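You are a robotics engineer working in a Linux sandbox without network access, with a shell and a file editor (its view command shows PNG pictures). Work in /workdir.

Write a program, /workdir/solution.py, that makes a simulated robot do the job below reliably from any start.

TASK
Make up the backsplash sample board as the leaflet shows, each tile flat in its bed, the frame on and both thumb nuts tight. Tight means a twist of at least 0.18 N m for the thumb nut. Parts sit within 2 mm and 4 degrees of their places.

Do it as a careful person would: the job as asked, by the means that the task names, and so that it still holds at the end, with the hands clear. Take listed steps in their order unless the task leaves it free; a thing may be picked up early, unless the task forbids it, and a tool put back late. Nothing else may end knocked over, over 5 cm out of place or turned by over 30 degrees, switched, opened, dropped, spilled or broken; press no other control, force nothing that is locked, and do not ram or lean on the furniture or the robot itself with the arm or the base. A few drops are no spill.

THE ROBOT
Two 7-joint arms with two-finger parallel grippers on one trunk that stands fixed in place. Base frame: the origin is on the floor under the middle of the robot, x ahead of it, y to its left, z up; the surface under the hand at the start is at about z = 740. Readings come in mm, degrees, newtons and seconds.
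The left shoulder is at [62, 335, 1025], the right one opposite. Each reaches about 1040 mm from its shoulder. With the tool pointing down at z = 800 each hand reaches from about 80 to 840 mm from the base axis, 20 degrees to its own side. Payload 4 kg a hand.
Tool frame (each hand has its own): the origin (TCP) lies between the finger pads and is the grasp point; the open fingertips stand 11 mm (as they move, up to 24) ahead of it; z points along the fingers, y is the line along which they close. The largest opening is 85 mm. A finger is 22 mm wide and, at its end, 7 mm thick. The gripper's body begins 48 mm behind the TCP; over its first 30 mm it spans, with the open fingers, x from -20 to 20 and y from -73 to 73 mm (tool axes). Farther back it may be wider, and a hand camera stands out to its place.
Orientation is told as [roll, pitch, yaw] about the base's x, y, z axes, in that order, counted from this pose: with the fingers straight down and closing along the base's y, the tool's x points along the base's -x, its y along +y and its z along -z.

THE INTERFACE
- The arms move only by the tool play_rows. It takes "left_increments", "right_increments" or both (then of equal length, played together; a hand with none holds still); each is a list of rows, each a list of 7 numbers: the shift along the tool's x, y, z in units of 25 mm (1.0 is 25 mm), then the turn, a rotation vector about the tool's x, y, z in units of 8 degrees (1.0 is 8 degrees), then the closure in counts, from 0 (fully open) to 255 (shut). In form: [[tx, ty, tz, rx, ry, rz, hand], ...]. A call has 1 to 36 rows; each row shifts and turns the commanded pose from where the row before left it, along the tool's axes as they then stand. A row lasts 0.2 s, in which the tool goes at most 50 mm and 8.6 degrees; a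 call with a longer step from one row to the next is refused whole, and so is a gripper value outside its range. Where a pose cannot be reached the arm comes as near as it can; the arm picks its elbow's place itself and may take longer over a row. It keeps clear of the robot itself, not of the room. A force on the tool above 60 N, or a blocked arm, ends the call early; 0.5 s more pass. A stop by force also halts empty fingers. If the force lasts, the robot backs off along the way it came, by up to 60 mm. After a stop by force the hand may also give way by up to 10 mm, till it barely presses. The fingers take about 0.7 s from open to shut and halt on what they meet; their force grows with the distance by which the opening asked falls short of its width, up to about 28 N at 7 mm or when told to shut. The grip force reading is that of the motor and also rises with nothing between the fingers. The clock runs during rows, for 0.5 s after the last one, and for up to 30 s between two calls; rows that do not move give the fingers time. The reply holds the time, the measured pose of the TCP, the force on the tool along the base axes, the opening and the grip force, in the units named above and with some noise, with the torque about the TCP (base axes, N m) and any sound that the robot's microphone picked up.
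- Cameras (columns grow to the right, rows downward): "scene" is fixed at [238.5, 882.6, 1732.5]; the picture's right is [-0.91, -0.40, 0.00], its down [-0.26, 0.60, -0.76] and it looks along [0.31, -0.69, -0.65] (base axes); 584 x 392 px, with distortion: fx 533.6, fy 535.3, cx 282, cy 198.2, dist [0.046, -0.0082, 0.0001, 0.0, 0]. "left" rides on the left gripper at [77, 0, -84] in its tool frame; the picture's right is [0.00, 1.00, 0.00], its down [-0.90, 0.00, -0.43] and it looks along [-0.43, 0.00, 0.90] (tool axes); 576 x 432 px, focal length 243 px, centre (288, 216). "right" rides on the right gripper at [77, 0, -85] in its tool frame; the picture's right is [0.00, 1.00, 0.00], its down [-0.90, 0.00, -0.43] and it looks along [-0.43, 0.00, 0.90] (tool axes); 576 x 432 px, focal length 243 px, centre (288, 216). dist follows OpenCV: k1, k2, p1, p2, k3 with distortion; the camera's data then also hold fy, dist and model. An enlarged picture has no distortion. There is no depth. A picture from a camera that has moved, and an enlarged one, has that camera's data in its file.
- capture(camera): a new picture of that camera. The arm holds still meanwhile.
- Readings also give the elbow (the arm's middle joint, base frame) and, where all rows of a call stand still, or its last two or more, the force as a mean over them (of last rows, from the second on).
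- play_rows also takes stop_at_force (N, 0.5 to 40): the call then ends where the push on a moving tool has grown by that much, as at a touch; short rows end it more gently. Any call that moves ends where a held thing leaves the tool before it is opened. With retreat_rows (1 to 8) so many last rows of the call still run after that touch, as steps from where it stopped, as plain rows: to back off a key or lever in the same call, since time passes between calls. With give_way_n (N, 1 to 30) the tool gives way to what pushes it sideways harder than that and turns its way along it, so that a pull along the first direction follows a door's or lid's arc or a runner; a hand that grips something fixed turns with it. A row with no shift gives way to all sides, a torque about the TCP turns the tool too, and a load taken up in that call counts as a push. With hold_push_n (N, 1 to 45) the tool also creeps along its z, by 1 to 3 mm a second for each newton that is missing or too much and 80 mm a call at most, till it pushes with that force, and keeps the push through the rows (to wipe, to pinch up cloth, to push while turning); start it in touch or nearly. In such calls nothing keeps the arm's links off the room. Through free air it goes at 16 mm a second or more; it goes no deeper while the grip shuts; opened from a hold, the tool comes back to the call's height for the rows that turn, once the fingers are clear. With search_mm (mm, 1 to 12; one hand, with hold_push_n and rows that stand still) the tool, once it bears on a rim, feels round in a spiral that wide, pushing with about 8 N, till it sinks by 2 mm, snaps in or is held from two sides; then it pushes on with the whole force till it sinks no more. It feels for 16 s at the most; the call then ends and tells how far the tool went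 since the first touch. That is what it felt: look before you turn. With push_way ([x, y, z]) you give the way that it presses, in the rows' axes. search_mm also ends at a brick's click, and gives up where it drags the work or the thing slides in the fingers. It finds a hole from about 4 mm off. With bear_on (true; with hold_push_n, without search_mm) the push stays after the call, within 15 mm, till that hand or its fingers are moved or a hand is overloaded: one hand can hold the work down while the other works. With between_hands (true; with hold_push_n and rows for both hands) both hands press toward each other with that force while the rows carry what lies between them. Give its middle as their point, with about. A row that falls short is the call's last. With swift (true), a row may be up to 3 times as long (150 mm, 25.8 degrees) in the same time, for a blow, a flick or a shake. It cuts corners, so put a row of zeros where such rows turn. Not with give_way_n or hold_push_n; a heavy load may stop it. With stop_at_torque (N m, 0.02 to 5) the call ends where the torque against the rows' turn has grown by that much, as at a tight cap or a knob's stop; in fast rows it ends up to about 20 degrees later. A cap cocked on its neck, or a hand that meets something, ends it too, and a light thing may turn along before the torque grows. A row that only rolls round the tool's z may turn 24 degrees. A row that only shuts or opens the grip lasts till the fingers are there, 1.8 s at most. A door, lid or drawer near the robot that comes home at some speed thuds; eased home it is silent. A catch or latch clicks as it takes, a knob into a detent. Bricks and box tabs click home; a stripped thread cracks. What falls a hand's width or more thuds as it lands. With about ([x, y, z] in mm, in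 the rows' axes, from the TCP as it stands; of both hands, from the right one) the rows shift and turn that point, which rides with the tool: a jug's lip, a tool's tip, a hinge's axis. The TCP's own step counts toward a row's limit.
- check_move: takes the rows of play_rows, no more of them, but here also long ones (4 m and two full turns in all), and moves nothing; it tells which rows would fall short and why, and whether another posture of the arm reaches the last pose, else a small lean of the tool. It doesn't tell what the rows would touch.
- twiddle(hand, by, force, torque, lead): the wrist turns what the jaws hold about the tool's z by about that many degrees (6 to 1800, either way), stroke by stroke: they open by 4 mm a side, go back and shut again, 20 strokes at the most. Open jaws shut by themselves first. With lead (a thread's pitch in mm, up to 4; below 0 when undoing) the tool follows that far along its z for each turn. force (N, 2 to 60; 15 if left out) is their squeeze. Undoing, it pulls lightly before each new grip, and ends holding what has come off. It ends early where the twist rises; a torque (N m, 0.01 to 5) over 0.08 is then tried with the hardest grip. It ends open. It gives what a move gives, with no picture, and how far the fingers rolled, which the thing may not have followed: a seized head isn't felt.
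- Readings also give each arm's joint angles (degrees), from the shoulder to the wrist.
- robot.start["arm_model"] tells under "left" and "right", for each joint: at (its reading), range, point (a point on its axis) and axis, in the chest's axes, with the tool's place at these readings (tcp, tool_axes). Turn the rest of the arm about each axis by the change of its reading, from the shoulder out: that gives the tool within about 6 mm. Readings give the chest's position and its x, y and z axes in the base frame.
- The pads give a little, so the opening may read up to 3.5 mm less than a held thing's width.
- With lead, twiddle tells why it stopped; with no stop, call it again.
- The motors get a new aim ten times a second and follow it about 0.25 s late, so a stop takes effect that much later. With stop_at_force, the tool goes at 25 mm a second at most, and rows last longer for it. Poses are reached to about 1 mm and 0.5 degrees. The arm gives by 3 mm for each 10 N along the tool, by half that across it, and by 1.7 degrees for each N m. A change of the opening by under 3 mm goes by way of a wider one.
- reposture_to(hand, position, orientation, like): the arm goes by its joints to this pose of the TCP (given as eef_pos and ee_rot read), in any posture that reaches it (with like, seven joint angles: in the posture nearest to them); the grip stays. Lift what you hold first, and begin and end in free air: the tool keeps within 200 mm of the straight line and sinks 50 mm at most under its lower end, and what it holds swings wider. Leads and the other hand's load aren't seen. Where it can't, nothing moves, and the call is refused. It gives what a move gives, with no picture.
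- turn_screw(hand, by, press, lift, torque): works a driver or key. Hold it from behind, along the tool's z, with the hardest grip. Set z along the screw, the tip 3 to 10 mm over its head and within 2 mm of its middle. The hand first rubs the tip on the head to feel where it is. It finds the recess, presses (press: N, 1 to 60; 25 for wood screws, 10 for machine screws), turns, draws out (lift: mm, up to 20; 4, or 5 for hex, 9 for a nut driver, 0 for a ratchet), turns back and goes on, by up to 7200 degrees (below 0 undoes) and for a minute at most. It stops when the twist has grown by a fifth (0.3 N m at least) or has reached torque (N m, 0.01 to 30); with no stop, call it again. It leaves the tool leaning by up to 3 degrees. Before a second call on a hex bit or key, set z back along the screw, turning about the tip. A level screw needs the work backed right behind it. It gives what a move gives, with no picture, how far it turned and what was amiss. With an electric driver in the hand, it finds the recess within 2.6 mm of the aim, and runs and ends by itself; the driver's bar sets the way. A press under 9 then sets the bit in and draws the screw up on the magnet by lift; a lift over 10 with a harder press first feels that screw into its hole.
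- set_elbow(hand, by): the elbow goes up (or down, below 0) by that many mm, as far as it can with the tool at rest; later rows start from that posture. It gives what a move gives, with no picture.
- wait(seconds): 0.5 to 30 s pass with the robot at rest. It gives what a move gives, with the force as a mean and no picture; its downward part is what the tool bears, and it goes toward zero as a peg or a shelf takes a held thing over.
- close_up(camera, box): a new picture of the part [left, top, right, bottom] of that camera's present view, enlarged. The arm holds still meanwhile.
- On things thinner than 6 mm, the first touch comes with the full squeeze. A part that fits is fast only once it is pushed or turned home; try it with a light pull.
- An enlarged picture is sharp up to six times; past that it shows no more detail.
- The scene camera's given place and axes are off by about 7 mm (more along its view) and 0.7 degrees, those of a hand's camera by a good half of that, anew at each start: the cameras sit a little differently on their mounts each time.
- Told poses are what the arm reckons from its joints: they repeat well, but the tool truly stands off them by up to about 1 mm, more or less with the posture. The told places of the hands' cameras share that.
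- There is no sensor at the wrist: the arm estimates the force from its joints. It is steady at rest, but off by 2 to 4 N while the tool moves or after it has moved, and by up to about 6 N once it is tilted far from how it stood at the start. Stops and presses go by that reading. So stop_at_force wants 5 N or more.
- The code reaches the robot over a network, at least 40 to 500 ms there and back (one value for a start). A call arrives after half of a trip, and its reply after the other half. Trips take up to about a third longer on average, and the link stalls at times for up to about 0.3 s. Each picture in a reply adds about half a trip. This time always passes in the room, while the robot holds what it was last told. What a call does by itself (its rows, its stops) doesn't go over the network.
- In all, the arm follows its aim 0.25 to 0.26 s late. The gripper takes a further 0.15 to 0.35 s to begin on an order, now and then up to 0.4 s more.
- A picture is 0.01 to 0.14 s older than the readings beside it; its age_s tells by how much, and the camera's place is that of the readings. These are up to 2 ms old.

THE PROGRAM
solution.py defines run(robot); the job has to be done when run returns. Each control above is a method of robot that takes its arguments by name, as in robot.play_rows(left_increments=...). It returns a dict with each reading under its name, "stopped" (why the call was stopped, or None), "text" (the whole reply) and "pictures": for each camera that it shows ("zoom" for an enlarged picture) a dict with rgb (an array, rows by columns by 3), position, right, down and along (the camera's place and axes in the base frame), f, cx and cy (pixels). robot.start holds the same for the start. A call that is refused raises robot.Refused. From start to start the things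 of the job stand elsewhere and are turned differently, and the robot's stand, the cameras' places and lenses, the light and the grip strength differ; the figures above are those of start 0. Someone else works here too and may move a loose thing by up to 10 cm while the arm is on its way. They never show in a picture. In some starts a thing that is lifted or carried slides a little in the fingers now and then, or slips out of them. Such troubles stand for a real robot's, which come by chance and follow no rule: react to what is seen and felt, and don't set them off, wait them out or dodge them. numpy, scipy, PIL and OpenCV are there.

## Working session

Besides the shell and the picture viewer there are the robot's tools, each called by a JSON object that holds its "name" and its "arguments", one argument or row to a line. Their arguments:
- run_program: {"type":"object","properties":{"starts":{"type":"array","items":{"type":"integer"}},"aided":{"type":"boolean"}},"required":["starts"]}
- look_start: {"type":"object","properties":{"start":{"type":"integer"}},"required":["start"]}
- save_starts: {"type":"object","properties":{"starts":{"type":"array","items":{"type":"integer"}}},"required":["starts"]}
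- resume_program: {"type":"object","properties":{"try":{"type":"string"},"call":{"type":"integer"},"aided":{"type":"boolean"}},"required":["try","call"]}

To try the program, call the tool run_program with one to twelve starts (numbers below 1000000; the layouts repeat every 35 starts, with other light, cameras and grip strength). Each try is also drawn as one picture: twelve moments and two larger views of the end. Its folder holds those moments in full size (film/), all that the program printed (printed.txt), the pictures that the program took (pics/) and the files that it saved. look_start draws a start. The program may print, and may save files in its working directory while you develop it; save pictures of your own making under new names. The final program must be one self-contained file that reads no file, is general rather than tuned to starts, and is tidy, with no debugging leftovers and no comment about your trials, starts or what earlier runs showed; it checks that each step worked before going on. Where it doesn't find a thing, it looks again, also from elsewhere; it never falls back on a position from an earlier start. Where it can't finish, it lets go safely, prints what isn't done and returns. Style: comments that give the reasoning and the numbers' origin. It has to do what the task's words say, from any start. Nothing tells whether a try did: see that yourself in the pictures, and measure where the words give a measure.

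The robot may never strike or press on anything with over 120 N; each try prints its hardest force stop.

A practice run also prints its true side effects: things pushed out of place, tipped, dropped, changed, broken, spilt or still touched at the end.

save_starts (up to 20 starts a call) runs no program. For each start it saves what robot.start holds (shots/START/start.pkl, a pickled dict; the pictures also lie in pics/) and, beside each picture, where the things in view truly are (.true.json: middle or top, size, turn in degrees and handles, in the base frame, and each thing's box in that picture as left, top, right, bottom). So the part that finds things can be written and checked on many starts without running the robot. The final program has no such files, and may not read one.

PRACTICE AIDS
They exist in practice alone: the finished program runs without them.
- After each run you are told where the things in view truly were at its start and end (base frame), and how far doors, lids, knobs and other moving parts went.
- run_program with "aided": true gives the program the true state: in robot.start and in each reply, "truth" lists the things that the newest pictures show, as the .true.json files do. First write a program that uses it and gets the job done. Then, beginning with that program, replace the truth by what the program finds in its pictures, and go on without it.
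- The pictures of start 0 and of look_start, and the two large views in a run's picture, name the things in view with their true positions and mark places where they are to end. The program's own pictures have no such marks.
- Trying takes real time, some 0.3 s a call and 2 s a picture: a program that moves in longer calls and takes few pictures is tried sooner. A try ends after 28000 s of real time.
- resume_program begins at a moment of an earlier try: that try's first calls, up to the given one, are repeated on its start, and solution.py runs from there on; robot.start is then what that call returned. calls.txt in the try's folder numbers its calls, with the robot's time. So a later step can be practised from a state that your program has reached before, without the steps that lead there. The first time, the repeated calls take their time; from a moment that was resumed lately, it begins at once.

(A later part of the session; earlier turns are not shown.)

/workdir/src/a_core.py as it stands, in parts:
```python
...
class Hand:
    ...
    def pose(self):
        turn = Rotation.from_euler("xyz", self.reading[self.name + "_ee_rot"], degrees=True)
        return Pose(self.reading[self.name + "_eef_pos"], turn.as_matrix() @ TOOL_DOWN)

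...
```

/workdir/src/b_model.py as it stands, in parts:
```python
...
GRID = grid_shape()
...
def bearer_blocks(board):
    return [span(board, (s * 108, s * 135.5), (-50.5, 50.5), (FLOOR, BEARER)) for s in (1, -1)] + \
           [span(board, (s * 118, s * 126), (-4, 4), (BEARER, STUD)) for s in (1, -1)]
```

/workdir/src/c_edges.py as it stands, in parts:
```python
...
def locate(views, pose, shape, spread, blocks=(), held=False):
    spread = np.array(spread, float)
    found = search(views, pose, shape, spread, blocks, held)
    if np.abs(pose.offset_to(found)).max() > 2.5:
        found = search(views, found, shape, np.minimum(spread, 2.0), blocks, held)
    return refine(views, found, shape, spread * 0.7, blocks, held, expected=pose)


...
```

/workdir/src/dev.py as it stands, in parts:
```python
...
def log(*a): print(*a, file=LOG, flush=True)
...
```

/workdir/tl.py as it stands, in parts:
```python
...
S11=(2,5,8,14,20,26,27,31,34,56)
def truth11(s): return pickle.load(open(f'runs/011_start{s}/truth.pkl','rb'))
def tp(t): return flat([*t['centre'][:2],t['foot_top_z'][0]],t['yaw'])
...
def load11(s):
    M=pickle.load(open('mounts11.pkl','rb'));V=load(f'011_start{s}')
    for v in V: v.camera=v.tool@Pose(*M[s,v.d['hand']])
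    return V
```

{"name": "run_program", "arguments": {
  "starts": [0,56,8,20],
  "aided": true
}}

```text
start 0: the program ran to its end; ended at 67 s after 29 calls; force stops 0; side effects: none; picture: runs/012_start0/film.png
truly, at the start (base frame, mm): sample board middle [641.0, -102.0, 762.0], turned -87.0 degrees; travertine tile middle [698.0, -295.0, 745.0], turned 173.0 degrees; travertine tile middle [671.0, -483.0, 745.0], turned -85.0 degrees; medium slate strip middle [673.0, -573.0, 745.0], turned 178.0 degrees; short glass strip middle [542.0, -578.0, 745.0], turned -98.0 degrees; long glass strip middle [547.0, -382.0, 745.0], turned -85.0 degrees; short marble strip middle [581.0, -486.0, 745.0], turned 8.0 degrees; long glass strip middle [595.0, -401.0, 745.0], turned -92.0 degrees; medium glass strip middle [661.0, -370.0, 745.0], turned -39.0 degrees; travertine tile middle [774.0, -409.0, 745.0], turned -172.0 degrees; travertine tile middle [897.0, -449.0, 745.0], turned -133.0 degrees; sample frame middle [675.0, 198.0, 744.0], turned 0.0 degrees; thumb nut middle [597.0, 327.0, 747.0], turned -180.0 degrees; thumb nut middle [896.0, 340.0, 747.0], turned -144.0 degrees; model end wall middle [610.0, -637.0, 780.0], turned 0.0 degrees; model partition middle [610.0, -679.0, 780.0], turned 0.0 degrees
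truly, at the end (base frame, mm): sample board middle [641.0, -102.0, 762.0], turned -87.0 degrees; travertine tile middle [698.0, -295.0, 745.0], turned 173.0 degrees; travertine tile middle [652.0, -487.0, 745.0], turned -64.0 degrees; medium slate strip middle [673.0, -573.0, 745.0], turned 178.0 degrees; short glass strip middle [542.0, -578.0, 745.0], turned -98.0 degrees; long glass strip middle [547.0, -382.0, 745.0], turned -85.0 degrees; short marble strip middle [581.0, -486.0, 745.0], turned 8.0 degrees; long glass strip middle [595.0, -401.0, 745.0], turned -92.0 degrees; medium glass strip middle [632.0, -355.0, 745.0], turned -56.0 degrees; travertine tile middle [699.0, -401.0, 745.0], turned -172.0 degrees; travertine tile middle [896.0, -449.0, 745.0], turned -133.0 degrees; sample frame middle [675.0, 198.0, 744.0], turned 0.0 degrees; thumb nut middle [597.0, 327.0, 747.0], turned -180.0 degrees; thumb nut middle [894.0, 340.0, 747.0], turned -144.0 degrees; model end wall middle [760.0, -637.0, 780.0], turned 0.0 degrees; model end wall middle [610.0, -637.0, 780.0], turned 0.0 degrees

start 56: the program ran to its end; ended at 62 s after 29 calls; force stops 0; side effects: none; picture: runs/012_start56/film.png
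truly, at the start (base frame, mm): sample board middle [667.0, -112.0, 762.0], turned 12.0 degrees; travertine tile middle [562.0, -532.0, 745.0], turned -149.0 degrees; travertine tile middle [831.0, -502.0, 745.0], turned -58.0 degrees; medium slate strip middle [916.0, -372.0, 745.0], turned -9.0 degrees; short glass strip middle [594.0, -299.0, 745.0], turned -89.0 degrees; long glass strip middle [501.0, -319.0, 745.0], turned -92.0 degrees; short marble strip middle [521.0, -431.0, 745.0], turned 24.0 degrees; long glass strip middle [612.0, -429.0, 745.0], turned 44.0 degrees; medium glass strip middle [547.0, -339.0, 745.0], turned -88.0 degrees; travertine tile middle [733.0, -311.0, 745.0], turned 152.0 degrees; travertine tile middle [719.0, -489.0, 745.0], turned -63.0 degrees; sample frame middle [677.0, 182.0, 744.0], turned -5.0 degrees; thumb nut middle [610.0, 326.0, 747.0], turned 88.0 degrees; thumb nut middle [822.0, 331.0, 747.0], turned -178.0 degrees; model end wall middle [610.0, -637.0, 780.0], turned 0.0 degrees; model partition middle [610.0, -679.0, 780.0], turned 0.0 degrees
truly, at the end (base frame, mm): sample board middle [667.0, -112.0, 762.0], turned 12.0 degrees; travertine tile middle [562.0, -532.0, 745.0], turned -149.0 degrees; travertine tile middle [759.0, -486.0, 745.0], turned -61.0 degrees; medium slate strip middle [859.0, -370.0, 745.0], turned -8.0 degrees; short glass strip middle [594.0, -299.0, 745.0], turned -89.0 degrees; long glass strip middle [501.0, -319.0, 745.0], turned -92.0 degrees; long glass strip middle [612.0, -429.0, 745.0], turned 44.0 degrees; medium glass strip middle [547.0, -339.0, 745.0], turned -88.0 degrees; travertine tile middle [733.0, -311.0, 745.0], turned 152.0 degrees; travertine tile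 middle [706.0, -493.0, 745.0], turned -61.0 degrees; sample frame middle [677.0, 182.0, 744.0], turned -5.0 degrees; thumb nut middle [610.0, 326.0, 747.0], turned 88.0 degrees; thumb nut middle [817.0, 331.0, 747.0], turned -178.0 degrees; model end wall middle [760.0, -637.0, 780.0], turned 0.0 degrees; model partition middle [760.0, -679.0, 780.0], turned 0.0 degrees; model end wall middle [610.0, -637.0, 780.0], turned 0.0 degrees

start 8: the program ran to its end; ended at 501 s after 88 calls; force stops 0; side effects: none; picture: runs/012_start8/film.png
truly, at the start (base frame, mm): sample board middle [723.0, 239.0, 762.0], turned 89.0 degrees; travertine tile middle [574.0, 162.0, 745.0], turned 83.0 degrees; travertine tile middle [659.0, -173.0, 745.0], turned -94.0 degrees; medium slate strip middle [569.0, -139.0, 745.0], turned 100.0 degrees; short glass strip middle [782.0, -224.0, 745.0], turned 170.0 degrees; long glass strip middle [533.0, -42.0, 745.0], turned -76.0 degrees; short marble strip middle [556.0, -218.0, 745.0], turned -72.0 degrees; long glass strip middle [595.0, -31.0, 745.0], turned -83.0 degrees; medium glass strip middle [834.0, 0.0, 745.0], turned -64.0 degrees; travertine tile middle [681.0, 29.0, 745.0], turned -96.0 degrees; travertine tile middle [774.0, -152.0, 745.0], turned 178.0 degrees; sample frame middle [683.0, 516.0, 744.0], turned 1.0 degrees; thumb nut middle [530.0, 293.0, 747.0], turned -25.0 degrees; thumb nut middle [531.0, 674.0, 747.0], turned 113.0 degrees; model end wall middle [610.0, -287.0, 780.0], turned 0.0 degrees; model partition middle [610.0, -329.0, 780.0], turned 0.0 degrees
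truly, at the end (base frame, mm): sample board middle [723.0, 239.0, 762.0], turned 89.0 degrees; travertine tile middle [574.0, 162.0, 745.0], turned 83.0 degrees; travertine tile middle [659.0, -173.0, 745.0], turned -94.0 degrees; medium slate strip middle [569.0, -139.0, 745.0], turned 100.0 degrees; short glass strip middle [782.0, -224.0, 745.0], turned 170.0 degrees; long glass strip middle [533.0, -42.0, 745.0], turned -76.0 degrees; short marble strip middle [556.0, -218.0, 745.0], turned -72.0 degrees; long glass strip middle [595.0, -31.0, 745.0], turned -83.0 degrees; medium glass strip middle [834.0, 0.0, 745.0], turned -64.0 degrees; travertine tile middle [681.0, 29.0, 745.0], turned -96.0 degrees; travertine tile middle [774.0, -152.0, 745.0], turned 178.0 degrees; sample frame middle [723.0, 240.0, 769.0], turned -90.0 degrees; thumb nut middle [724.0, 361.0, 780.0], turned -49.0 degrees; thumb nut middle [722.0, 117.0, 780.0], turned 86.0 degrees; tile leaflet middle [963.0, 269.0, 873.0], turned -84.0 degrees; model door wall middle [685.0, -413.0, 780.0], turned 0.0 degrees

start 20: the program ran to its end; ended at 325 s after 81 calls; force stops 0; side effects: none; picture: runs/012_start20/film.png
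truly, at the start (base frame, mm): sample board middle [685.0, 119.0, 762.0], turned -90.0 degrees; travertine tile middle [894.0, -102.0, 745.0], turned -141.0 degrees; travertine tile middle [665.0, -225.0, 745.0], turned -92.0 degrees; medium slate strip middle [588.0, -291.0, 745.0], turned 43.0 degrees; short glass strip middle [532.0, 100.0, 745.0], turned -166.0 degrees; long glass strip middle [538.0, -174.0, 745.0], turned -87.0 degrees; short marble strip middle [526.0, -289.0, 745.0], turned 99.0 degrees; long glass strip middle [654.0, -99.0, 745.0], turned -144.0 degrees; medium glass strip middle [531.0, 5.0, 745.0], turned 41.0 degrees; travertine tile middle [758.0, -122.0, 745.0], turned -106.0 degrees; travertine tile middle [882.0, -282.0, 745.0], turned 138.0 degrees; sample frame middle [645.0, 423.0, 744.0], turned 1.0 degrees; thumb nut middle [534.0, 248.0, 747.0], turned 140.0 degrees; thumb nut middle [545.0, 570.0, 747.0], turned -163.0 degrees; model end wall middle [610.0, -387.0, 780.0], turned 0.0 degrees; model partition middle [610.0, -429.0, 780.0], turned 0.0 degrees
truly, at the end (base frame, mm): sample board middle [684.0, 120.0, 762.0], turned -90.0 degrees; travertine tile middle [894.0, -102.0, 745.0], turned -141.0 degrees; travertine tile middle [665.0, -225.0, 745.0], turned -92.0 degrees; medium slate strip middle [588.0, -291.0, 745.0], turned 43.0 degrees; short glass strip middle [532.0, 100.0, 745.0], turned -166.0 degrees; long glass strip middle [538.0, -174.0, 745.0], turned -87.0 degrees; short marble strip middle [526.0, -289.0, 745.0], turned 99.0 degrees; long glass strip middle [654.0, -99.0, 745.0], turned -144.0 degrees; medium glass strip middle [531.0, 5.0, 745.0], turned 41.0 degrees; travertine tile middle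 [758.0, -122.0, 745.0], turned -106.0 degrees; travertine tile middle [882.0, -282.0, 745.0], turned 138.0 degrees; sample frame middle [685.0, 119.0, 769.0], turned -90.0 degrees; thumb nut middle [684.0, -2.0, 780.0], turned 120.0 degrees; thumb nut middle [534.0, 508.0, 747.0], turned 145.0 degrees; model partition middle [610.0, -429.0, 780.0], turned 0.0 degrees; model end wall middle [610.0, -387.0, 780.0], turned 0.0 degrees
```

```bash
cd /workdir; for s in 0 56; do echo == $s; cut -c1-260 runs/012_start$s/log.txt; done
```

```text
== 0
drag travertine tile [897.0, -449.0, 740.0] yaw -133.00 tilt 0.00 844.3766043656113 25.693914470415226 6
 above [896.6, -447.5, 784.6] [0.2, 25.7, 172.5] F [1.2, -1.3, 2.9] o 0.0 21.1 err [-0.0, -1.4, 0.1, -0.1, 0.0, -0.2]  t 14.7
 touch [897.3, -447.7, 777.3] [0.2, 25.7, 172.5] F [0.4, -2.1, 2.5] o 0.0 21.1 err [0.7, -1.3, 0.3, -0.1, 0.0, -0.2] stopped in row 15 (right hand): the force on the tool change t 18.6
 rest [896.8, -447.4, 777.3] [0.2, 25.7, 172.5] F [1.4, -2.5, 0.6] o 0.0 21.5 err [0.2, -1.6, 0.1, -0.1, 0.0, -0.2]  t 20.0
 drag [871.6, -444.7, 777.3] [0.3, 25.8, 172.6] F [5.6, -1.6, 2.2] o 0.0 21.1 err [-0.1, -0.8, -0.1, -0.2, 0.1, -0.3]  t 21.8
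 drag [847.3, -441.3, 778.0] [0.3, 25.8, 172.6] F [4.0, -0.7, 2.0] o 0.0 20.9 err [0.6, -0.9, -0.5, -0.2, 0.1, -0.3]  t 23.6
 drag [822.3, -437.8, 777.8] [0.3, 25.8, 172.5] F [3.8, -1.4, 0.2] o 0.0 20.9 err [0.3, -1.0, -0.4, -0.2, 0.1, -0.2]  t 25.4
   truth [([698.0, -295.0, 745.0], 173.0, 0, [740.0, 750.0]), ([671.0, -483.0, 745.0], -85.0, 0, [740.0, 750.0]), ([774.0, -409.0, 745.0], -172.0, 0, [740.0, 750.0]), ([896.0, -449.0, 745.0], -133.0, 0, [740.0, 750.0])]
   truth [([698.0, -295.0, 745.0], 173.0, 0, [740.0, 750.0]), ([671.0, -483.0, 745.0], -85.0, 0, [740.0, 750.0]), ([774.0, -409.0, 745.0], -172.0, 0, [740.0, 750.0]), ([896.0, -449.0, 745.0], -133.0, 0, [740.0, 750.0])]
drag travertine tile [774.0, -409.0, 740.0] yaw -172.00 tilt 0.00 717.4849475772994 3.009833664520008 10
 above [783.6, -408.4, 782.3] [0.0, 3.0, 174.2] F [2.1, 0.0, 3.2] o 0.0 20.6 err [-0.2, -1.6, 0.5, 0.0, -0.0, -0.1]  t 32.6
 touch [783.2, -408.4, 775.2] [0.0, 3.1, 174.1] F [-2.3, -0.7, 10.3] o 0.0 18.4 err [-0.2, -1.5, -7.4, -0.0, 0.1, 0.0]  t 36.5
 rest [783.2, -408.4, 775.2] [0.0, 3.1, 174.1] F [-2.3, -0.8, 10.5] o 0.0 18.6 err [-0.2, -1.5, -7.4, -0.0, 0.1, 0.0]  t 37.8
 drag [761.2, -406.3, 775.1] [-0.1, 3.6, 174.1] F [6.7, 0.4, 9.3] o 0.0 18.0 err [2.7, -1.4, -7.1, 0.1, 0.6, 0.0]  t 39.6
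 drag [736.7, -403.7, 775.3] [-0.1, 3.7, 174.1] F [7.9, -1.5, 7.7] o 0.0 17.5 err [3.0, -1.4, -7.3, 0.1, 0.7, 0.0]  t 41.4
 drag [712.2, -401.2, 775.1] [0.0, 3.7, 174.1] F [7.8, 0.1, 9.3] o 0.0 17.3 err [3.4, -1.4, -7.1, -0.0, 0.7, 0.0]  t 43.2
   truth [([698.0, -295.0, 745.0], 173.0, 0, [740.0, 750.0]), ([654.0, -486.0, 745.0], -66.0, 0, [740.0, 750.0]), ([703.0, -401.0, 745.0], -172.0, 0, [740.0, 750.0]), ([896.0, -449.0, 745.0], -133.0, 0, [740.0, 750.0])]
   truth [([698.0, -295.0, 745.0], 173.0, 0, [740.0, 750.0]), ([652.0, -487.0, 745.0], -64.0, 0, [740.0, 750.0]), ([699.0, -401.0, 745.0], -172.0, 0, [740.0, 750.0]), ([896.0, -449.0, 745.0], -133.0, 0, [740.0, 750.0])]
drag nut [896.0, 340.0, 740.0] yaw -144.00 tilt 0.00 833.7155989904471 23.675008764045707 6
 above [896.2, 339.8, 788.8] [-0.1, 23.6, -179.7] F [-0.2, -1.4, 1.0] o 0.0 20.4 err [-0.1, 0.2, -0.2, 0.1, -0.1, 0.0]  t 53.0
 touch [896.5, 339.3, 780.9] [-0.1, 23.9, -179.7] F [-0.8, -0.7, 0.2] o 0.0 20.1 err [0.2, 0.7, 0.0, 0.1, 0.2, 0.0] stopped in row 15 (left hand): the force on the tool changed t 56.9
 rest [896.6, 339.4, 780.9] [-0.1, 23.9, -179.7] F [-0.7, -0.9, -0.1] o 0.0 20.7 err [0.3, 0.6, 0.1, 0.1, 0.2, 0.0]  t 58.2
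 drag [871.3, 338.7, 781.3] [0.1, 23.6, -179.6] F [0.8, -0.4, -0.2] o 0.0 20.3 err [0.1, 1.1, -0.4, -0.1, -0.1, -0.0]  t 60.4
 drag [846.3, 339.4, 780.5] [0.1, 23.6, -179.6] F [-0.1, -0.7, 0.1] o 0.0 20.9 err [-0.2, 0.3, 0.3, -0.1, -0.1, -0.0]  t 62.4
 drag [821.2, 338.6, 781.4] [0.1, 23.6, -179.6] F [2.0, -0.7, -1.4] o 0.0 20.0 err [0.1, 0.9, -0.5, -0.1, -0.1, -0.0]  t 64.4
   truth [([597.0, 327.0, 747.0], -180.0, 0, [740.0, 754.0]), ([894.0, 340.0, 747.0], -144.0, 0, [740.0, 754.0])]
   truth [([597.0, 327.0, 747.0], -180.0, 0, [740.0, 754.0]), ([894.0, 340.0, 747.0], -144.0, 0, [740.0, 754.0])]
== 56
drag medium slate strip [916.0, -372.0, 740.0] yaw -9.00 tilt 0.00 855.0592871408691 27.7518765343469 6
 above [913.2, -370.2, 783.5] [0.1, 27.5, 177.8] F [1.3, 0.5, 0.9] o 0.0 26.9 err [-1.7, -1.7, 0.4, 0.0, -0.3, -0.2]  t 14.7
 touch [913.0, -370.5, 775.7] [0.1, 27.5, 177.8] F [0.9, -0.6, 1.7] o 0.0 24.0 err [-1.3, -1.4, -0.7, 0.0, -0.3, -0.2] stopped in row 15 (right hand): the force on the tool change t 18.5
 rest [913.2, -370.2, 775.7] [0.1, 27.6, 177.8] F [0.8, -1.2, 1.4] o 0.0 26.4 err [-1.2, -1.7, -0.6, 0.0, -0.2, -0.2]  t 19.7
 drag [887.8, -369.2, 775.6] [0.1, 27.6, 177.8] F [2.3, 0.3, 3.2] o 0.0 24.4 err [-1.6, -1.6, -0.7, 0.0, -0.2, -0.2]  t 21.5
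 drag [862.8, -368.3, 775.6] [0.1, 27.7, 177.8] F [3.0, 0.3, 3.9] o 0.0 23.6 err [-1.6, -1.4, -0.7, 0.0, -0.1, -0.2]  t 23.3
 drag [838.3, -367.1, 775.3] [0.1, 27.7, 177.8] F [1.8, -0.5, 3.2] o 0.0 23.6 err [-1.3, -1.5, -0.2, 0.0, -0.1, -0.2]  t 25.2
   truth [([860.0, -369.0, 745.0], -8.0, 0, [740.0, 750.0])]
   truth [([859.0, -370.0, 745.0], -8.0, 0, [740.0, 750.0])]
drag travertine tile [831.0, -502.0, 740.0] yaw -58.00 tilt 0.00 787.1471131407718 15.171138683514005 10
 above [834.6, -501.3, 783.5] [0.2, 15.1, 168.1] F [1.4, -0.6, 0.7] o 0.0 27.4 err [-1.1, -1.4, 0.6, -0.1, -0.1, -0.3]  t 31.4
 touch [834.6, -501.7, 775.1] [0.1, 15.3, 168.1] F [-0.6, -0.6, 7.8] o 0.0 23.8 err [0.7, -1.1, -5.8, -0.0, 0.1, -0.3]  t 35.1
 rest [834.6, -501.7, 775.1] [0.1, 15.3, 168.1] F [-0.6, -0.5, 7.9] o 0.0 23.9 err [0.7, -1.1, -5.8, -0.0, 0.1, -0.3]  t 36.2
 drag [813.7, -496.7, 775.3] [0.2, 15.8, 168.1] F [4.8, -2.5, 8.0] o 0.0 24.3 err [4.2, -1.5, -5.1, -0.1, 0.6, -0.3]  t 37.9
 drag [789.4, -491.4, 775.2] [0.2, 15.8, 168.1] F [4.8, -1.8, 9.1] o 0.0 23.8 err [4.3, -1.5, -4.9, -0.1, 0.6, -0.3]  t 39.5
 drag [765.5, -485.9, 775.2] [0.1, 15.9, 168.1] F [3.9, -0.6, 8.7] o 0.0 24.0 err [4.7, -1.9, -4.8, -0.0, 0.7, -0.3]  t 41.1
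   truth [([562.0, -532.0, 745.0], -149.0, 0, [740.0, 750.0]), ([762.0, -486.0, 745.0], -60.0, 0, [740.0, 750.0]), ([733.0, -311.0, 745.0], 152.0, 0, [740.0, 750.0]), ([708.0, -492.0, 745.0], -60.0, 0, [740.0, 750.0])]
   truth [([562.0, -532.0, 745.0], -149.0, 0, [740.0, 750.0]), ([759.0, -486.0, 745.0], -61.0, 0, [740.0, 750.0]), ([733.0, -311.0, 745.0], 152.0, 0, [740.0, 750.0]), ([706.0, -493.0, 745.0], -61.0, 0, [740.0, 750.0])]
drag nut [822.0, 331.0, 740.0] yaw -178.00 tilt 0.00 760.9452578475779 10.545645541312775 6
 above [827.8, 330.8, 788.4] [-0.2, 10.6, 179.6] F [0.7, 0.7, -0.1] o 0.0 24.3 err [-0.5, 0.2, -0.6, 0.2, 0.1, 0.1]  t 49.6
 touch [828.0, 330.3, 779.1] [-0.2, 10.6, 179.6] F [0.4, -1.1, 0.7] o 0.0 25.3 err [-0.4, 0.7, -0.1, 0.2, 0.1, 0.1] stopped in row 15 (left hand): the force on the tool changed t 53.4
 rest [828.2, 330.4, 779.1] [-0.2, 10.6, 179.6] F [0.8, 0.2, 0.5] o 0.0 24.2 err [-0.2, 0.6, -0.0, 0.2, 0.1, 0.1]  t 54.6
 drag [802.7, 331.7, 778.3] [-0.2, 10.6, 179.6] F [0.4, -0.4, -0.8] o 0.0 23.9 err [-0.8, -0.6, 0.7, 0.2, 0.1, 0.1]  t 57.0
 drag [778.2, 331.7, 778.5] [-0.2, 10.7, 179.6] F [1.3, 0.6, -0.7] o 0.0 23.7 err [-0.3, -0.5, 0.6, 0.2, 0.2, 0.1]  t 58.6
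 drag [752.7, 331.9, 778.6] [-0.2, 10.6, 179.5] F [2.5, 0.7, -1.2] o 0.0 24.2 err [-0.8, -0.5, 0.4, 0.2, 0.1, 0.2]  t 60.2
   truth [([610.0, 326.0, 747.0], 88.0, 0, [740.0, 754.0]), ([817.0, 331.0, 747.0], -178.0, 0, [740.0, 754.0])]
   truth [([610.0, 326.0, 747.0], 88.0, 0, [740.0, 754.0]), ([817.0, 331.0, 747.0], -178.0, 0, [740.0, 754.0])]
```

```bash
cd /workdir; python3 - <<'E'
import re
for s in (8,20):
    print('==',s)
    t=open(f'runs/012_start{s}/log.txt').read()
    if s==20: t=t[:t.index('twiddle')]+t[t.rindex('nut ['):][:600]
    out=[];n=0
    for l in t.split('\n'):
        if re.match(r'(left_|right_|chest|time|\s*$)',l): continue
        out.append(l[:330])
    print('\n'.join(out)[:7500 if s==8 else 2500])
E
```

```text
== 8
cal [ 1.28 -0.35  8.77  0.35  0.03 -0.05] [722.98, 238.1, 740.0] yaw 89.58 tilt 0.00 0.23194375920884266
frame [-0.15 -0.97 -1.89 -0.09 -0.28 -0.06] s0.92 w0.79 n175
touch [683.7, 430.5, 764.1] [0.0, -0.2, -179.0] F [-1.2, -1.6, -0.3] o 32.0 0.4 err [-0.6, -0.5, -0.0, -0.0, -0.2, -0.1] stopped in row 8 (left hand): the force on the tool changed  t 40.1
grip [683.7, 430.1, 766.5] [0.0, -0.1, -179.0] F [-1.6, -0.8, 0.5] o 20.0 35.6 err [-0.6, -0.1, 0.2, -0.0, -0.1, -0.1]  t 42.1
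lifted [683.5, 430.3, 836.5] [0.2, -0.1, -179.0] F [1.1, 0.5, -3.2] o 20.0 36.3 err [-0.8, -0.3, 0.2, -0.2, -0.1, -0.1]  t 44.7
held [-0.07 -0.02 -2.04  0.53 -0.22  0.34] s0.96 w0.89 n32
hover [637.9, 240.2, 819.5] [0.5, -0.5, 89.5] F [0.9, -0.7, -1.5] o 20.0 35.6 err [-0.6, 0.5, 0.7, 0.0, -0.2, -0.2]  t 51.5
hover [ 0.34 -0.05 -0.3  -0.53  1.25  0.16] s0.92 w0.78 n29
board [ 0.99 -0.31 -1.61  0.11  0.03  0.04] s0.73 w0.47 n145
settled [-0.09 -0.44 -0.15  0.09  0.08  0.08]
down [639.9, 241.4, 806.1] [-0.4, 0.4, 89.0] F [0.9, 0.8, 1.1] o 20.0 35.9 err [-0.4, -0.6, -0.3, 0.4, -0.6, 0.2]  t 60.3
[  0.54  -1.44 -15.04   0.39  -0.52   0.18]
down [639.7, 241.4, 798.5] [-0.6, 0.5, 88.9] F [-2.1, 1.0, 2.5] o 20.0 36.3 err [-0.4, -0.4, -0.7, 0.6, -0.5, 0.3]  t 61.7
[ 0.42 -1.24 -7.45  0.58 -0.42  0.29]
down [639.2, 241.5, 797.1] [-0.4, 0.7, 89.1] F [-1.3, -1.8, 0.2] o 20.0 36.1 err [-0.5, 0.1, -0.1, 0.4, -0.3, 0.1] stopped in row 4 (left hand): the force on the tool changed  t 63.0
[ 0.3  -0.74 -6.05  0.39 -0.22  0.08]
down [1.34 0.18 4.93 3.61 2.35 0.1 ] s0.79 w0.62 n22
   truth [([723.0, 239.0, 762.0], 89.0, 0, [740.0, 784.0]), ([723.0, 240.0, 769.0], -90.0, 0, [764.0, 773.0])]
nut [ 0.09 -0.38 -0.47  0.02 -0.05  0.  ] s0.89 w1.00 n47
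grip [530.1, 292.8, 768.7] [0.0, -0.2, 180.0] F [0.5, 0.0, 0.2] o 25.6 35.9 err [0.5, -0.2, -0.6, 0.0, -0.4, 0.0]  t 77.4
held [ 0.32  0.23 -0.57  0.75 -0.88  0.  ] s0.80 w0.90 n45
touch [724.5, 359.9, 808.3] [-0.1, 0.1, 180.0] F [-0.5, -0.4, -0.9] o 25.6 35.8 err [1.0, 0.5, 0.0, 0.2, 0.1, -0.0] stopped in row 12 (left hand): the force on the tool changed t 91.1
[ 0.64  1.14  3.35  0.1   0.1  -0.  ] time: 91.1
left joints allow a turn about the tool's z of: [190.0, -200.0]
stopped in row 12 (left hand): the force on the tool changed by as much as was asked; the commanded pose now lies on the row's line, as far along as the tool got
twiddle [724.3, 360.4, 806.5] [0.4, -0.4, 10.0] F [0.9, -1.7, -0.5] o 38.3 0.1 err [0.8, 0.0, 1.8, 0.6, -0.8, 170.0]  t 153.6
[  0.44   0.64   5.15   0.54  -0.65 170.  ] time: 153.6
twiddle [724.2, 360.4, 804.8] [-0.1, -0.4, 9.6] F [1.6, -2.7, -1.1] o 38.9 0.1 err [0.7, 0.0, 3.5, 0.6, -0.0, 170.4]  t 213.9
[  0.34   0.64   6.85   0.61   0.1  170.4 ] time: 213.9
twiddle [724.6, 359.7, 804.0] [-0.3, 0.6, 167.4] F [-0.1, 0.8, -1.9] o 38.0 0.0 err [1.1, 0.7, 4.3, 0.3, 0.6, 12.6] the twist at the wrist rose to the torque asked for t 277.6
[ 0.74  1.34  7.65  0.23  0.63 12.6 ] time: 277.6
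   truth [([724.0, 361.0, 780.0], -49.0, 0, [773.0, 788.0]), ([531.0, 674.0, 747.0], 113.0, 0, [740.0, 754.0])]
nut [ 0.25 -0.3  -0.15 -0.07  0.05 -0.  ] s0.83 w0.90 n45
grip [531.1, 674.3, 769.1] [-0.2, 0.1, 180.0] F [1.0, -1.2, -2.8] o 24.8 35.5 err [0.3, -0.2, -0.8, 0.2, -0.2, -0.0]  t 292.6
held [ 1.35  0.01 -2.5   0.06 -1.53  0.  ] s0.77 w0.80 n44
touch [721.2, 118.4, 816.4] [0.1, -0.1, -179.8] F [0.2, 0.3, -0.8] o 24.8 35.8 err [-1.1, 0.8, 0.0, 0.2, -0.2, -0.2] stopped in row 7 (left hand): the force on the tool changed  t 308.1
[ 0.08  0.24 -2.41 -0.1  -0.1  -0.2 ] time: 308.1
left joints allow a turn about the tool's z of: [200.0, -170.0]
stopped in row 7 (left hand): the force on the tool changed by as much as was asked; the commanded pose now lies on the row's line, as far along as the tool got
search [721.8, 115.8, 811.2] [0.2, 0.3, -179.9] F [-0.6, 0.5, -1.0] o 24.8 35.3 err [0.0, 0.0, 0.0, 0.0, 0.0, 0.0] stopped in row 3 (left hand): it sank and bears again, or is t 310.8
[ 0.68  2.84  2.79 -0.2   0.3  -0.1 ] time: 310.8
left joints allow a turn about the tool's z of: [200.0, -170.0]
the left tool went since the first touch: [0.7, -2.4, -5.1]
stopped in row 3 (left hand): it sank and bears again, or is held from two sides; the commanded pose is now the measured one
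twiddle [721.9, 116.3, 808.7] [-0.4, 0.5, 0.4] F [1.0, -1.1, -0.8] o 38.0 0.0 err [0.1, -0.5, 2.5, -1.3, 0.3, 179.7]  t 373.9
[  0.78   2.34   5.29  -0.78   0.63 179.6 ] time: 373.9
twiddle [721.9, 116.1, 805.8] [0.4, 0.5, 0.4] F [0.5, -0.4, -1.2] o 38.0 0.0 err [0.1, -0.3, 5.4, -1.3, -0.9, 179.7]  t 433.9
[  0.78   2.54   8.19  -0.79  -0.62 179.6 ] time: 433.9
twiddle [721.7, 116.4, 805.1] [0.3, -1.2, 158.9] F [0.0, 0.0, -0.8] o 38.0 0.1 err [-0.1, -0.6, 6.1, 0.1, -1.6, 21.2] the twist at the wrist rose to the torque asked for t 496.3
[ 0.58  2.24  8.89 -0.08 -1.24 21.1 ] time: 496.3
   truth [([724.0, 361.0, 780.0], -49.0, 0, [773.0, 788.0]), ([722.0, 117.0, 780.0], 86.0, 0, [773.0, 788.0])]
== 20
cal [ 0.97 -2.6  -6.8   0.41  0.07 -0.5 ] [684.15, 118.85, 740.0] yaw -89.95 tilt 0.00 0.25196701801309035
frame [-0.08  0.14 -1.34  0.1  -0.07 -0.08] s0.91 w0.94 n169
touch [645.8, 338.5, 763.2] [0.0, 0.2, -179.2] F [-2.2, -0.3, 4.9] o 32.9 0.1 err [-0.5, -0.4, -3.8, -0.0, 0.2, 0.1]  t 36.9
grip [646.1, 338.5, 765.1] [-0.5, 0.0, -179.2] F [1.9, 0.5, 0.5] o 19.9 28.6 err [-0.2, -0.4, 0.8, 0.5, 0.0, 0.1]  t 39.3
lifted [645.8, 338.4, 834.9] [-0.3, 0.0, -179.2] F [-2.0, -0.1, -1.9] o 19.9 29.0 err [-0.5, -0.3, 1.0, 0.3, 0.0, 0.1]  t 41.9
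held [ 0.86  0.41 -1.7   0.82 -0.08  0.01] s1.00 w1.00 n38
hover [598.2, 119.9, 818.2] [0.6, -0.2, 89.8] F [1.0, 0.6, -1.8] o 19.9 29.5 err [-0.1, 1.3, 1.5, -0.3, -0.1, 0.1]  t 48.6
hover [-1.67 -0.32  0.52 -0.2  -0.06  0.12] s0.97 w1.00 n39
board [-1.1   0.11 -1.45 -0.08 -0.03  0.08] s0.78 w0.31 n148
settled [-0.12 -0.17  0.11 -0.08 -0.46  0.07]
down [599.8, 119.1, 804.3] [0.2, -0.6, 89.8] F [-0.2, 0.4, -0.3] o 19.9 28.5 err [-0.4, 2.0, 1.8, 0.0, -0.5, 0.3]  t 55.6
[  0.14   0.05 -13.89  -0.08  -0.46   0.07]
down [599.7, 119.2, 796.7] [0.2, -0.6, 89.8] F [0.5, 0.5, -2.3] o 19.9 29.2 err [-0.5, 2.1, 1.4, 0.0, -0.5, 0.3]  t 57.2
[ 0.06  0.14 -6.29 -0.08 -0.46  0.07]
down [600.2, 119.3, 789.3] [-0.1, -0.3, 89.9] F [0.1, 0.4, 0.1] o 19.9 29.6 err [-0.6, 1.6, 0.8, 0.3, -0.2, 0.2]  t 58.6
[-0.02 -0.38  1.11  0.22 -0.16 -0.03]
down [ 0.59 -0.02 -2.24 -0.44 -0.46 -0.13] s0.87 w0.58 n33
   truth [([685.0, 119.0, 762.0], -90.0, 0, [740.0, 784.0]), ([685.0, 119.0, 769.0], -90.0, 0, [764.0, 773.0])]
nut [ 0.06  0.46 -0.85 -0.04  0.05  0.  ] s0.89 w1.00 n49
grip [533.6, 247.6, 769.1] [0.0, 0.0, 179.8] F [0.4, 0.6, 1.3] o 24.8 29.3 err [-0.6, -0.5, -0.1, 0.0, 0.0, 0.4]  t 71.3
held [ 0.54 -0.34 -3.86 -0.01 -1.   -0.  ] s0.70 w1.00 n44
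touch [683.1, -2.7, 811.5] [0.0, 0.1, -179.7] F [-0.3, -1.3, 2.2] o 24.8 27.8 err [-2.4, 0.8, 0.0, 0.2, 0.1, 0.2] stopped in row 12 (left hand): the force on the tool changed t 85.3
[-0.85  0.9   4.02  0.    0.1  -0.3 ] time: 85.3
left joints allow a turn about the tool's z of: [210.0, -160.0]
stopped in row 12 (left hand): the force on the tool changed by as much as was asked; the commanded pose now lies on the row's line, as far along as the tool got
nut [ 0.34  0.38  0.27 -0.    0.02  0.  ] s0.75 w0.90 n51
grip [545.2, 570.3, 769.2] [0.0, 0.1, -179.9] F [-1.3, -1.2, -0.6] o 25.9 29.5 err [-0.5, -0.1, 0.2, 0.1, 0.1, -0.2]  t 287.0
held [0. 0. 0. 0. 0. 0.] s0.00 w0.00 n0
touch [684.5, 244.3, 807.9] [0.0, 0
```

```bash
cd /workdir
grep -v '^left_\|^right_\|^chest' runs/012_start8/log.txt | grep -A4 '^twiddle' | cut -c1-300 | head -20; echo; grep -v '^left_\|^right_\|^chest' runs/012_start20/log.txt | tail -22 | cut -c1-250; sed -n '58,81p' runs/012_start20/calls.txt | tr '\n' ';'
cat > t3.py <<'E'
from tl import *
sh0=GRID
for s in S11:
    V=load11(s);B=tp(truth11(s)[0]);out=[]
    for v in V:
        if v.d['hand']=='left':
            f=locate([v],B,GRID,(3,3,6,.6,.6,1),bearer_blocks(B))
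            if f.count>90: out.append((v.tag[:3],round(v.camera.p[2]-758),round(f.pose.p[2]-740,1)))
    print(s,out)
E
python3 t3.py
```

```text
twiddle [724.3, 360.4, 806.5] [0.4, -0.4, 10.0] F [0.9, -1.7, -0.5] o 38.3 0.1 err [0.8, 0.0, 1.8, 0.6, -0.8, 170.0]  t 153.6
[  0.44   0.64   5.15   0.54  -0.65 170.  ] time: 153.6
twiddle [724.2, 360.4, 804.8] [-0.1, -0.4, 9.6] F [1.6, -2.7, -1.1] o 38.9 0.1 err [0.7, 0.0, 3.5, 0.6, -0.0, 170.4]  t 213.9
[  0.34   0.64   6.85   0.61   0.1  170.4 ] time: 213.9
twiddle [724.6, 359.7, 804.0] [-0.3, 0.6, 167.4] F [-0.1, 0.8, -1.9] o 38.0 0.0 err [1.1, 0.7, 4.3, 0.3, 0.6, 12.6] the twist at the wrist rose to the torque asked for t 277.6
[ 0.74  1.34  7.65  0.23  0.63 12.6 ] time: 277.6
   truth [([724.0, 361.0, 780.0], -49.0, 0, [773.0, 788.0]), ([531.0, 674.0, 747.0], 113.0, 0, [740.0, 754.0])]
nut [ 0.25 -0.3  -0.15 -0.07  0.05 -0.  ] s0.83 w0.90 n45
grip [531.1, 674.3, 769.1] [-0.2, 0.1, 180.0] F [1.0, -1.2, -2.8] o 24.8 35.5 err [0.3, -0.2, -0.8, 0.2, -0.2, -0.0]  t 292.6
--
twiddle [721.9, 116.3, 808.7] [-0.4, 0.5, 0.4] F [1.0, -1.1, -0.8] o 38.0 0.0 err [0.1, -0.5, 2.5, -1.3, 0.3, 179.7]  t 373.9
[  0.78   2.34   5.29  -0.78   0.63 179.6 ] time: 373.9
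twiddle [721.9, 116.1, 805.8] [0.4, 0.5, 0.4] F [0.5, -0.4, -1.2] o 38.0 0.0 err [0.1, -0.3, 5.4, -1.3, -0.9, 179.7]  t 433.9
[  0.78   2.54   8.19  -0.79  -0.62 179.6 ] time: 433.9
twiddle [721.7, 116.4, 805.1] [0.3, -1.2, 158.9] F [0.0, 0.0, -0.8] o 38.0 0.1 err [-0.1, -0.6, 6.1, 0.1, -1.6, 21.2] the twist at the wrist rose to the torque asked for t 496.3
[ 0.58  2.24  8.89 -0.08 -1.24 21.1 ] time: 496.3
   truth [([724.0, 361.0, 780.0], -49.0, 0, [773.0, 788.0]), ([722.0, 117.0, 780.0], 86.0, 0, [773.0, 788.0])]

twiddle [683.9, -2.3, 809.3] [-0.1, -0.3, -10.4] F [0.9, 2.0, -0.3] o 38.1 0.0 err [-1.6, 0.4, 2.2, -0.4, 0.1, -169.1]  t 148.8
[  -0.05    0.5     6.22   -0.43   -0.19 -169.6 ] time: 148.8
twiddle [684.1, -2.3, 805.9] [-0.3, 0.0, -10.5] F [-0.2, 0.5, 0.6] o 38.1 0.0 err [-1.4, 0.4, 5.6, 0.1, -0.1, -169.0]  t 207.9
[   0.15    0.5     9.62    0.04   -0.44 -169.5 ] time: 207.9
twiddle [683.6, -2.3, 804.0] [0.2, 0.5, 155.1] F [-0.9, 0.8, 1.9] o 38.1 0.0 err [-1.9, 0.4, 7.5, -0.1, 0.4, 25.4] the twist at the wrist rose to the torque asked for t 270.9
[-0.35  0.5  11.52 -0.31  0.45 24.9 ] time: 270.9
   truth [([684.0, -2.0, 780.0], 120.0, 0, [773.0, 788.0]), ([545.0, 570.0, 747.0], -163.0, 0, [740.0, 754.0])]
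nut [ 0.34  0.38  0.27 -0.    0.02  0.  ] s0.75 w0.90 n51
grip [545.2, 570.3, 769.2] [0.0, 0.1, -179.9] F [-1.3, -1.2, -0.6] o 25.9 29.5 err [-0.5, -0.1, 0.2, 0.1, 0.1, -0.2]  t 287.0
held [0. 0. 0. 0. 0. 0.] s0.00 w0.00 n0
touch [684.5, 244.3, 807.9] [0.0, 0.1, 179.8] F [-0.7, 2.0, 0.2] o 0.0 22.5 err [0.3, 0.1, 0.0, -0.1, 0.0, -0.0] stopped in row 12 (left hand): the force on the tool changed t 310.4
[ 0.05 -0.08  3.85 -0.    0.1   0.2 ] time: 310.4
left joints allow a turn about the tool's z of: [210.0, -190.0]
stopped in row 12 (left hand): the force on the tool changed by as much as was asked; the commanded pose now lies on the row's line, as far along as the tool got
search [684.0, 254.7, 801.5] [0.1, 0.5, 179.9] F [0.6, 0.2, 1.4] o 0.0 22.5 err [0.0, 0.0, 0.0, 0.0, 0.0, 0.0] stopped in row 3 (left hand): it sank and bears again, or is t 318.1
[ -0.45 -10.48  10.25  -0.1    0.5    0.1 ] time: 318.1
left joints allow a turn about the tool's z of: [210.0, -200.0]
the left tool went since the first touch: [-0.5, 10.5, -6.6]
stopped in row 3 (left hand): it sank and bears again, or is held from two sides; the commanded pose is now the measured one
twiddle [684.0, 254.5, 801.6] [0.0, 0.5, 179.9] F [0.3, 0.4, 0.5] o 0.0 22.2 err [0.0, 0.2, -0.1, 0.1, -0.0, -0.0] the jaws are shut, and hold nothing t 320.2
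[ -0.45 -10.28  10.15  -0.     0.5    0.1 ] time: 320.2
   truth [([684.0, -2.0, 780.0], 120.0, 0, [773.0, 788.0]), ([534.0, 508.0, 747.0], 145.0, 180, [740.0, 754.0])]
58 278.5 s play_rows;59 278.6 s close_up;60 280.7 s play_rows;61 281.5 s play_rows;62 282.3 s play_rows;63 283.1 s play_rows;64 284.0 s play_rows;65 284.8 s play_rows;66 285.6 s play_rows;67 287.0 s play_rows;68 289.4 s play_rows;69 289.5 s close_up;70 297.3 s play_rows;71 305.1 s play_rows;72 305.9 s play_rows;73 306.7 s play_rows;74 307.5 s play_rows;75 310.4 s play_rows;76 318.1 s play_rows;77 320.2 s twiddle;78 322.4 s play_rows;79 322.4 s close_up;80 322.5 s capture;81 324.6 s play_rows;2 [('sur', 416, np.float64(0.8)), ('cal', 240, np.float64(0.2)), ('cal', 241, np.float64(0.0)), ('cal', 281, np.float64(1.7))]
5 [('sur', 404, np.float64(0.3)), ('cal', 227, np.float64(-0.2)), ('cal', 227, np.float64(-0.1)), ('cal', 267, np.float64(0.4))]
8 [('sur', 403, np.float64(0.8)), ('sur', 400, np.float64(-1.4)), ('cal', 229, np.float64(-0.5)), ('cal', 229, np.float64(-0.1)), ('cal', 269, np.float64(0.5))]
14 [('sur', 416, np.float64(-0.4)), ('cal', 240, np.float64(0.3)), ('cal', 241, np.float64(-0.3)), ('cal', 281, np.float64(0.3))]
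20 [('sur', 416, np.float64(0.7)), ('sur', 414, np.float64(-1.0)), ('cal', 241, np.float64(-0.5)), ('cal', 239, np.float64(0.3)), ('cal', 281, np.float64(-0.3))]
26 [('sur', 413, np.float64(1.9)), ('cal', 238, np.float64(0.7)), ('cal', 238, np.float64(0.4)), ('cal', 280, np.float64(1.2))]
27 [('sur', 412, np.float64(0.2)), ('sur', 411, np.float64(0.8)), ('cal', 237, np.float64(0.3)), ('cal', 236, np.float64(-0.2)), ('cal', 277, np.float64(0.2))]
31 [('sur', 410, np.float64(0.2)), ('sur', 409, np.float64(0.1)), ('cal', 234, np.float64(-0.3)), ('cal', 234, np.float64(0.0)), ('cal', 275, np.float64(0.2))]
34 [('sur', 412, np.float64(3.5)), ('cal', 236, np.float64(1.0)), ('cal', 236, np.float64(1.6)), ('cal', 278, np.float64(0.7))]
56 [('sur', 413, np.float64(0.2)), ('cal', 236, np.float64(0.3)), ('cal', 236, np.float64(0.1)), ('cal', 276, np.float64(-0.6))]
```

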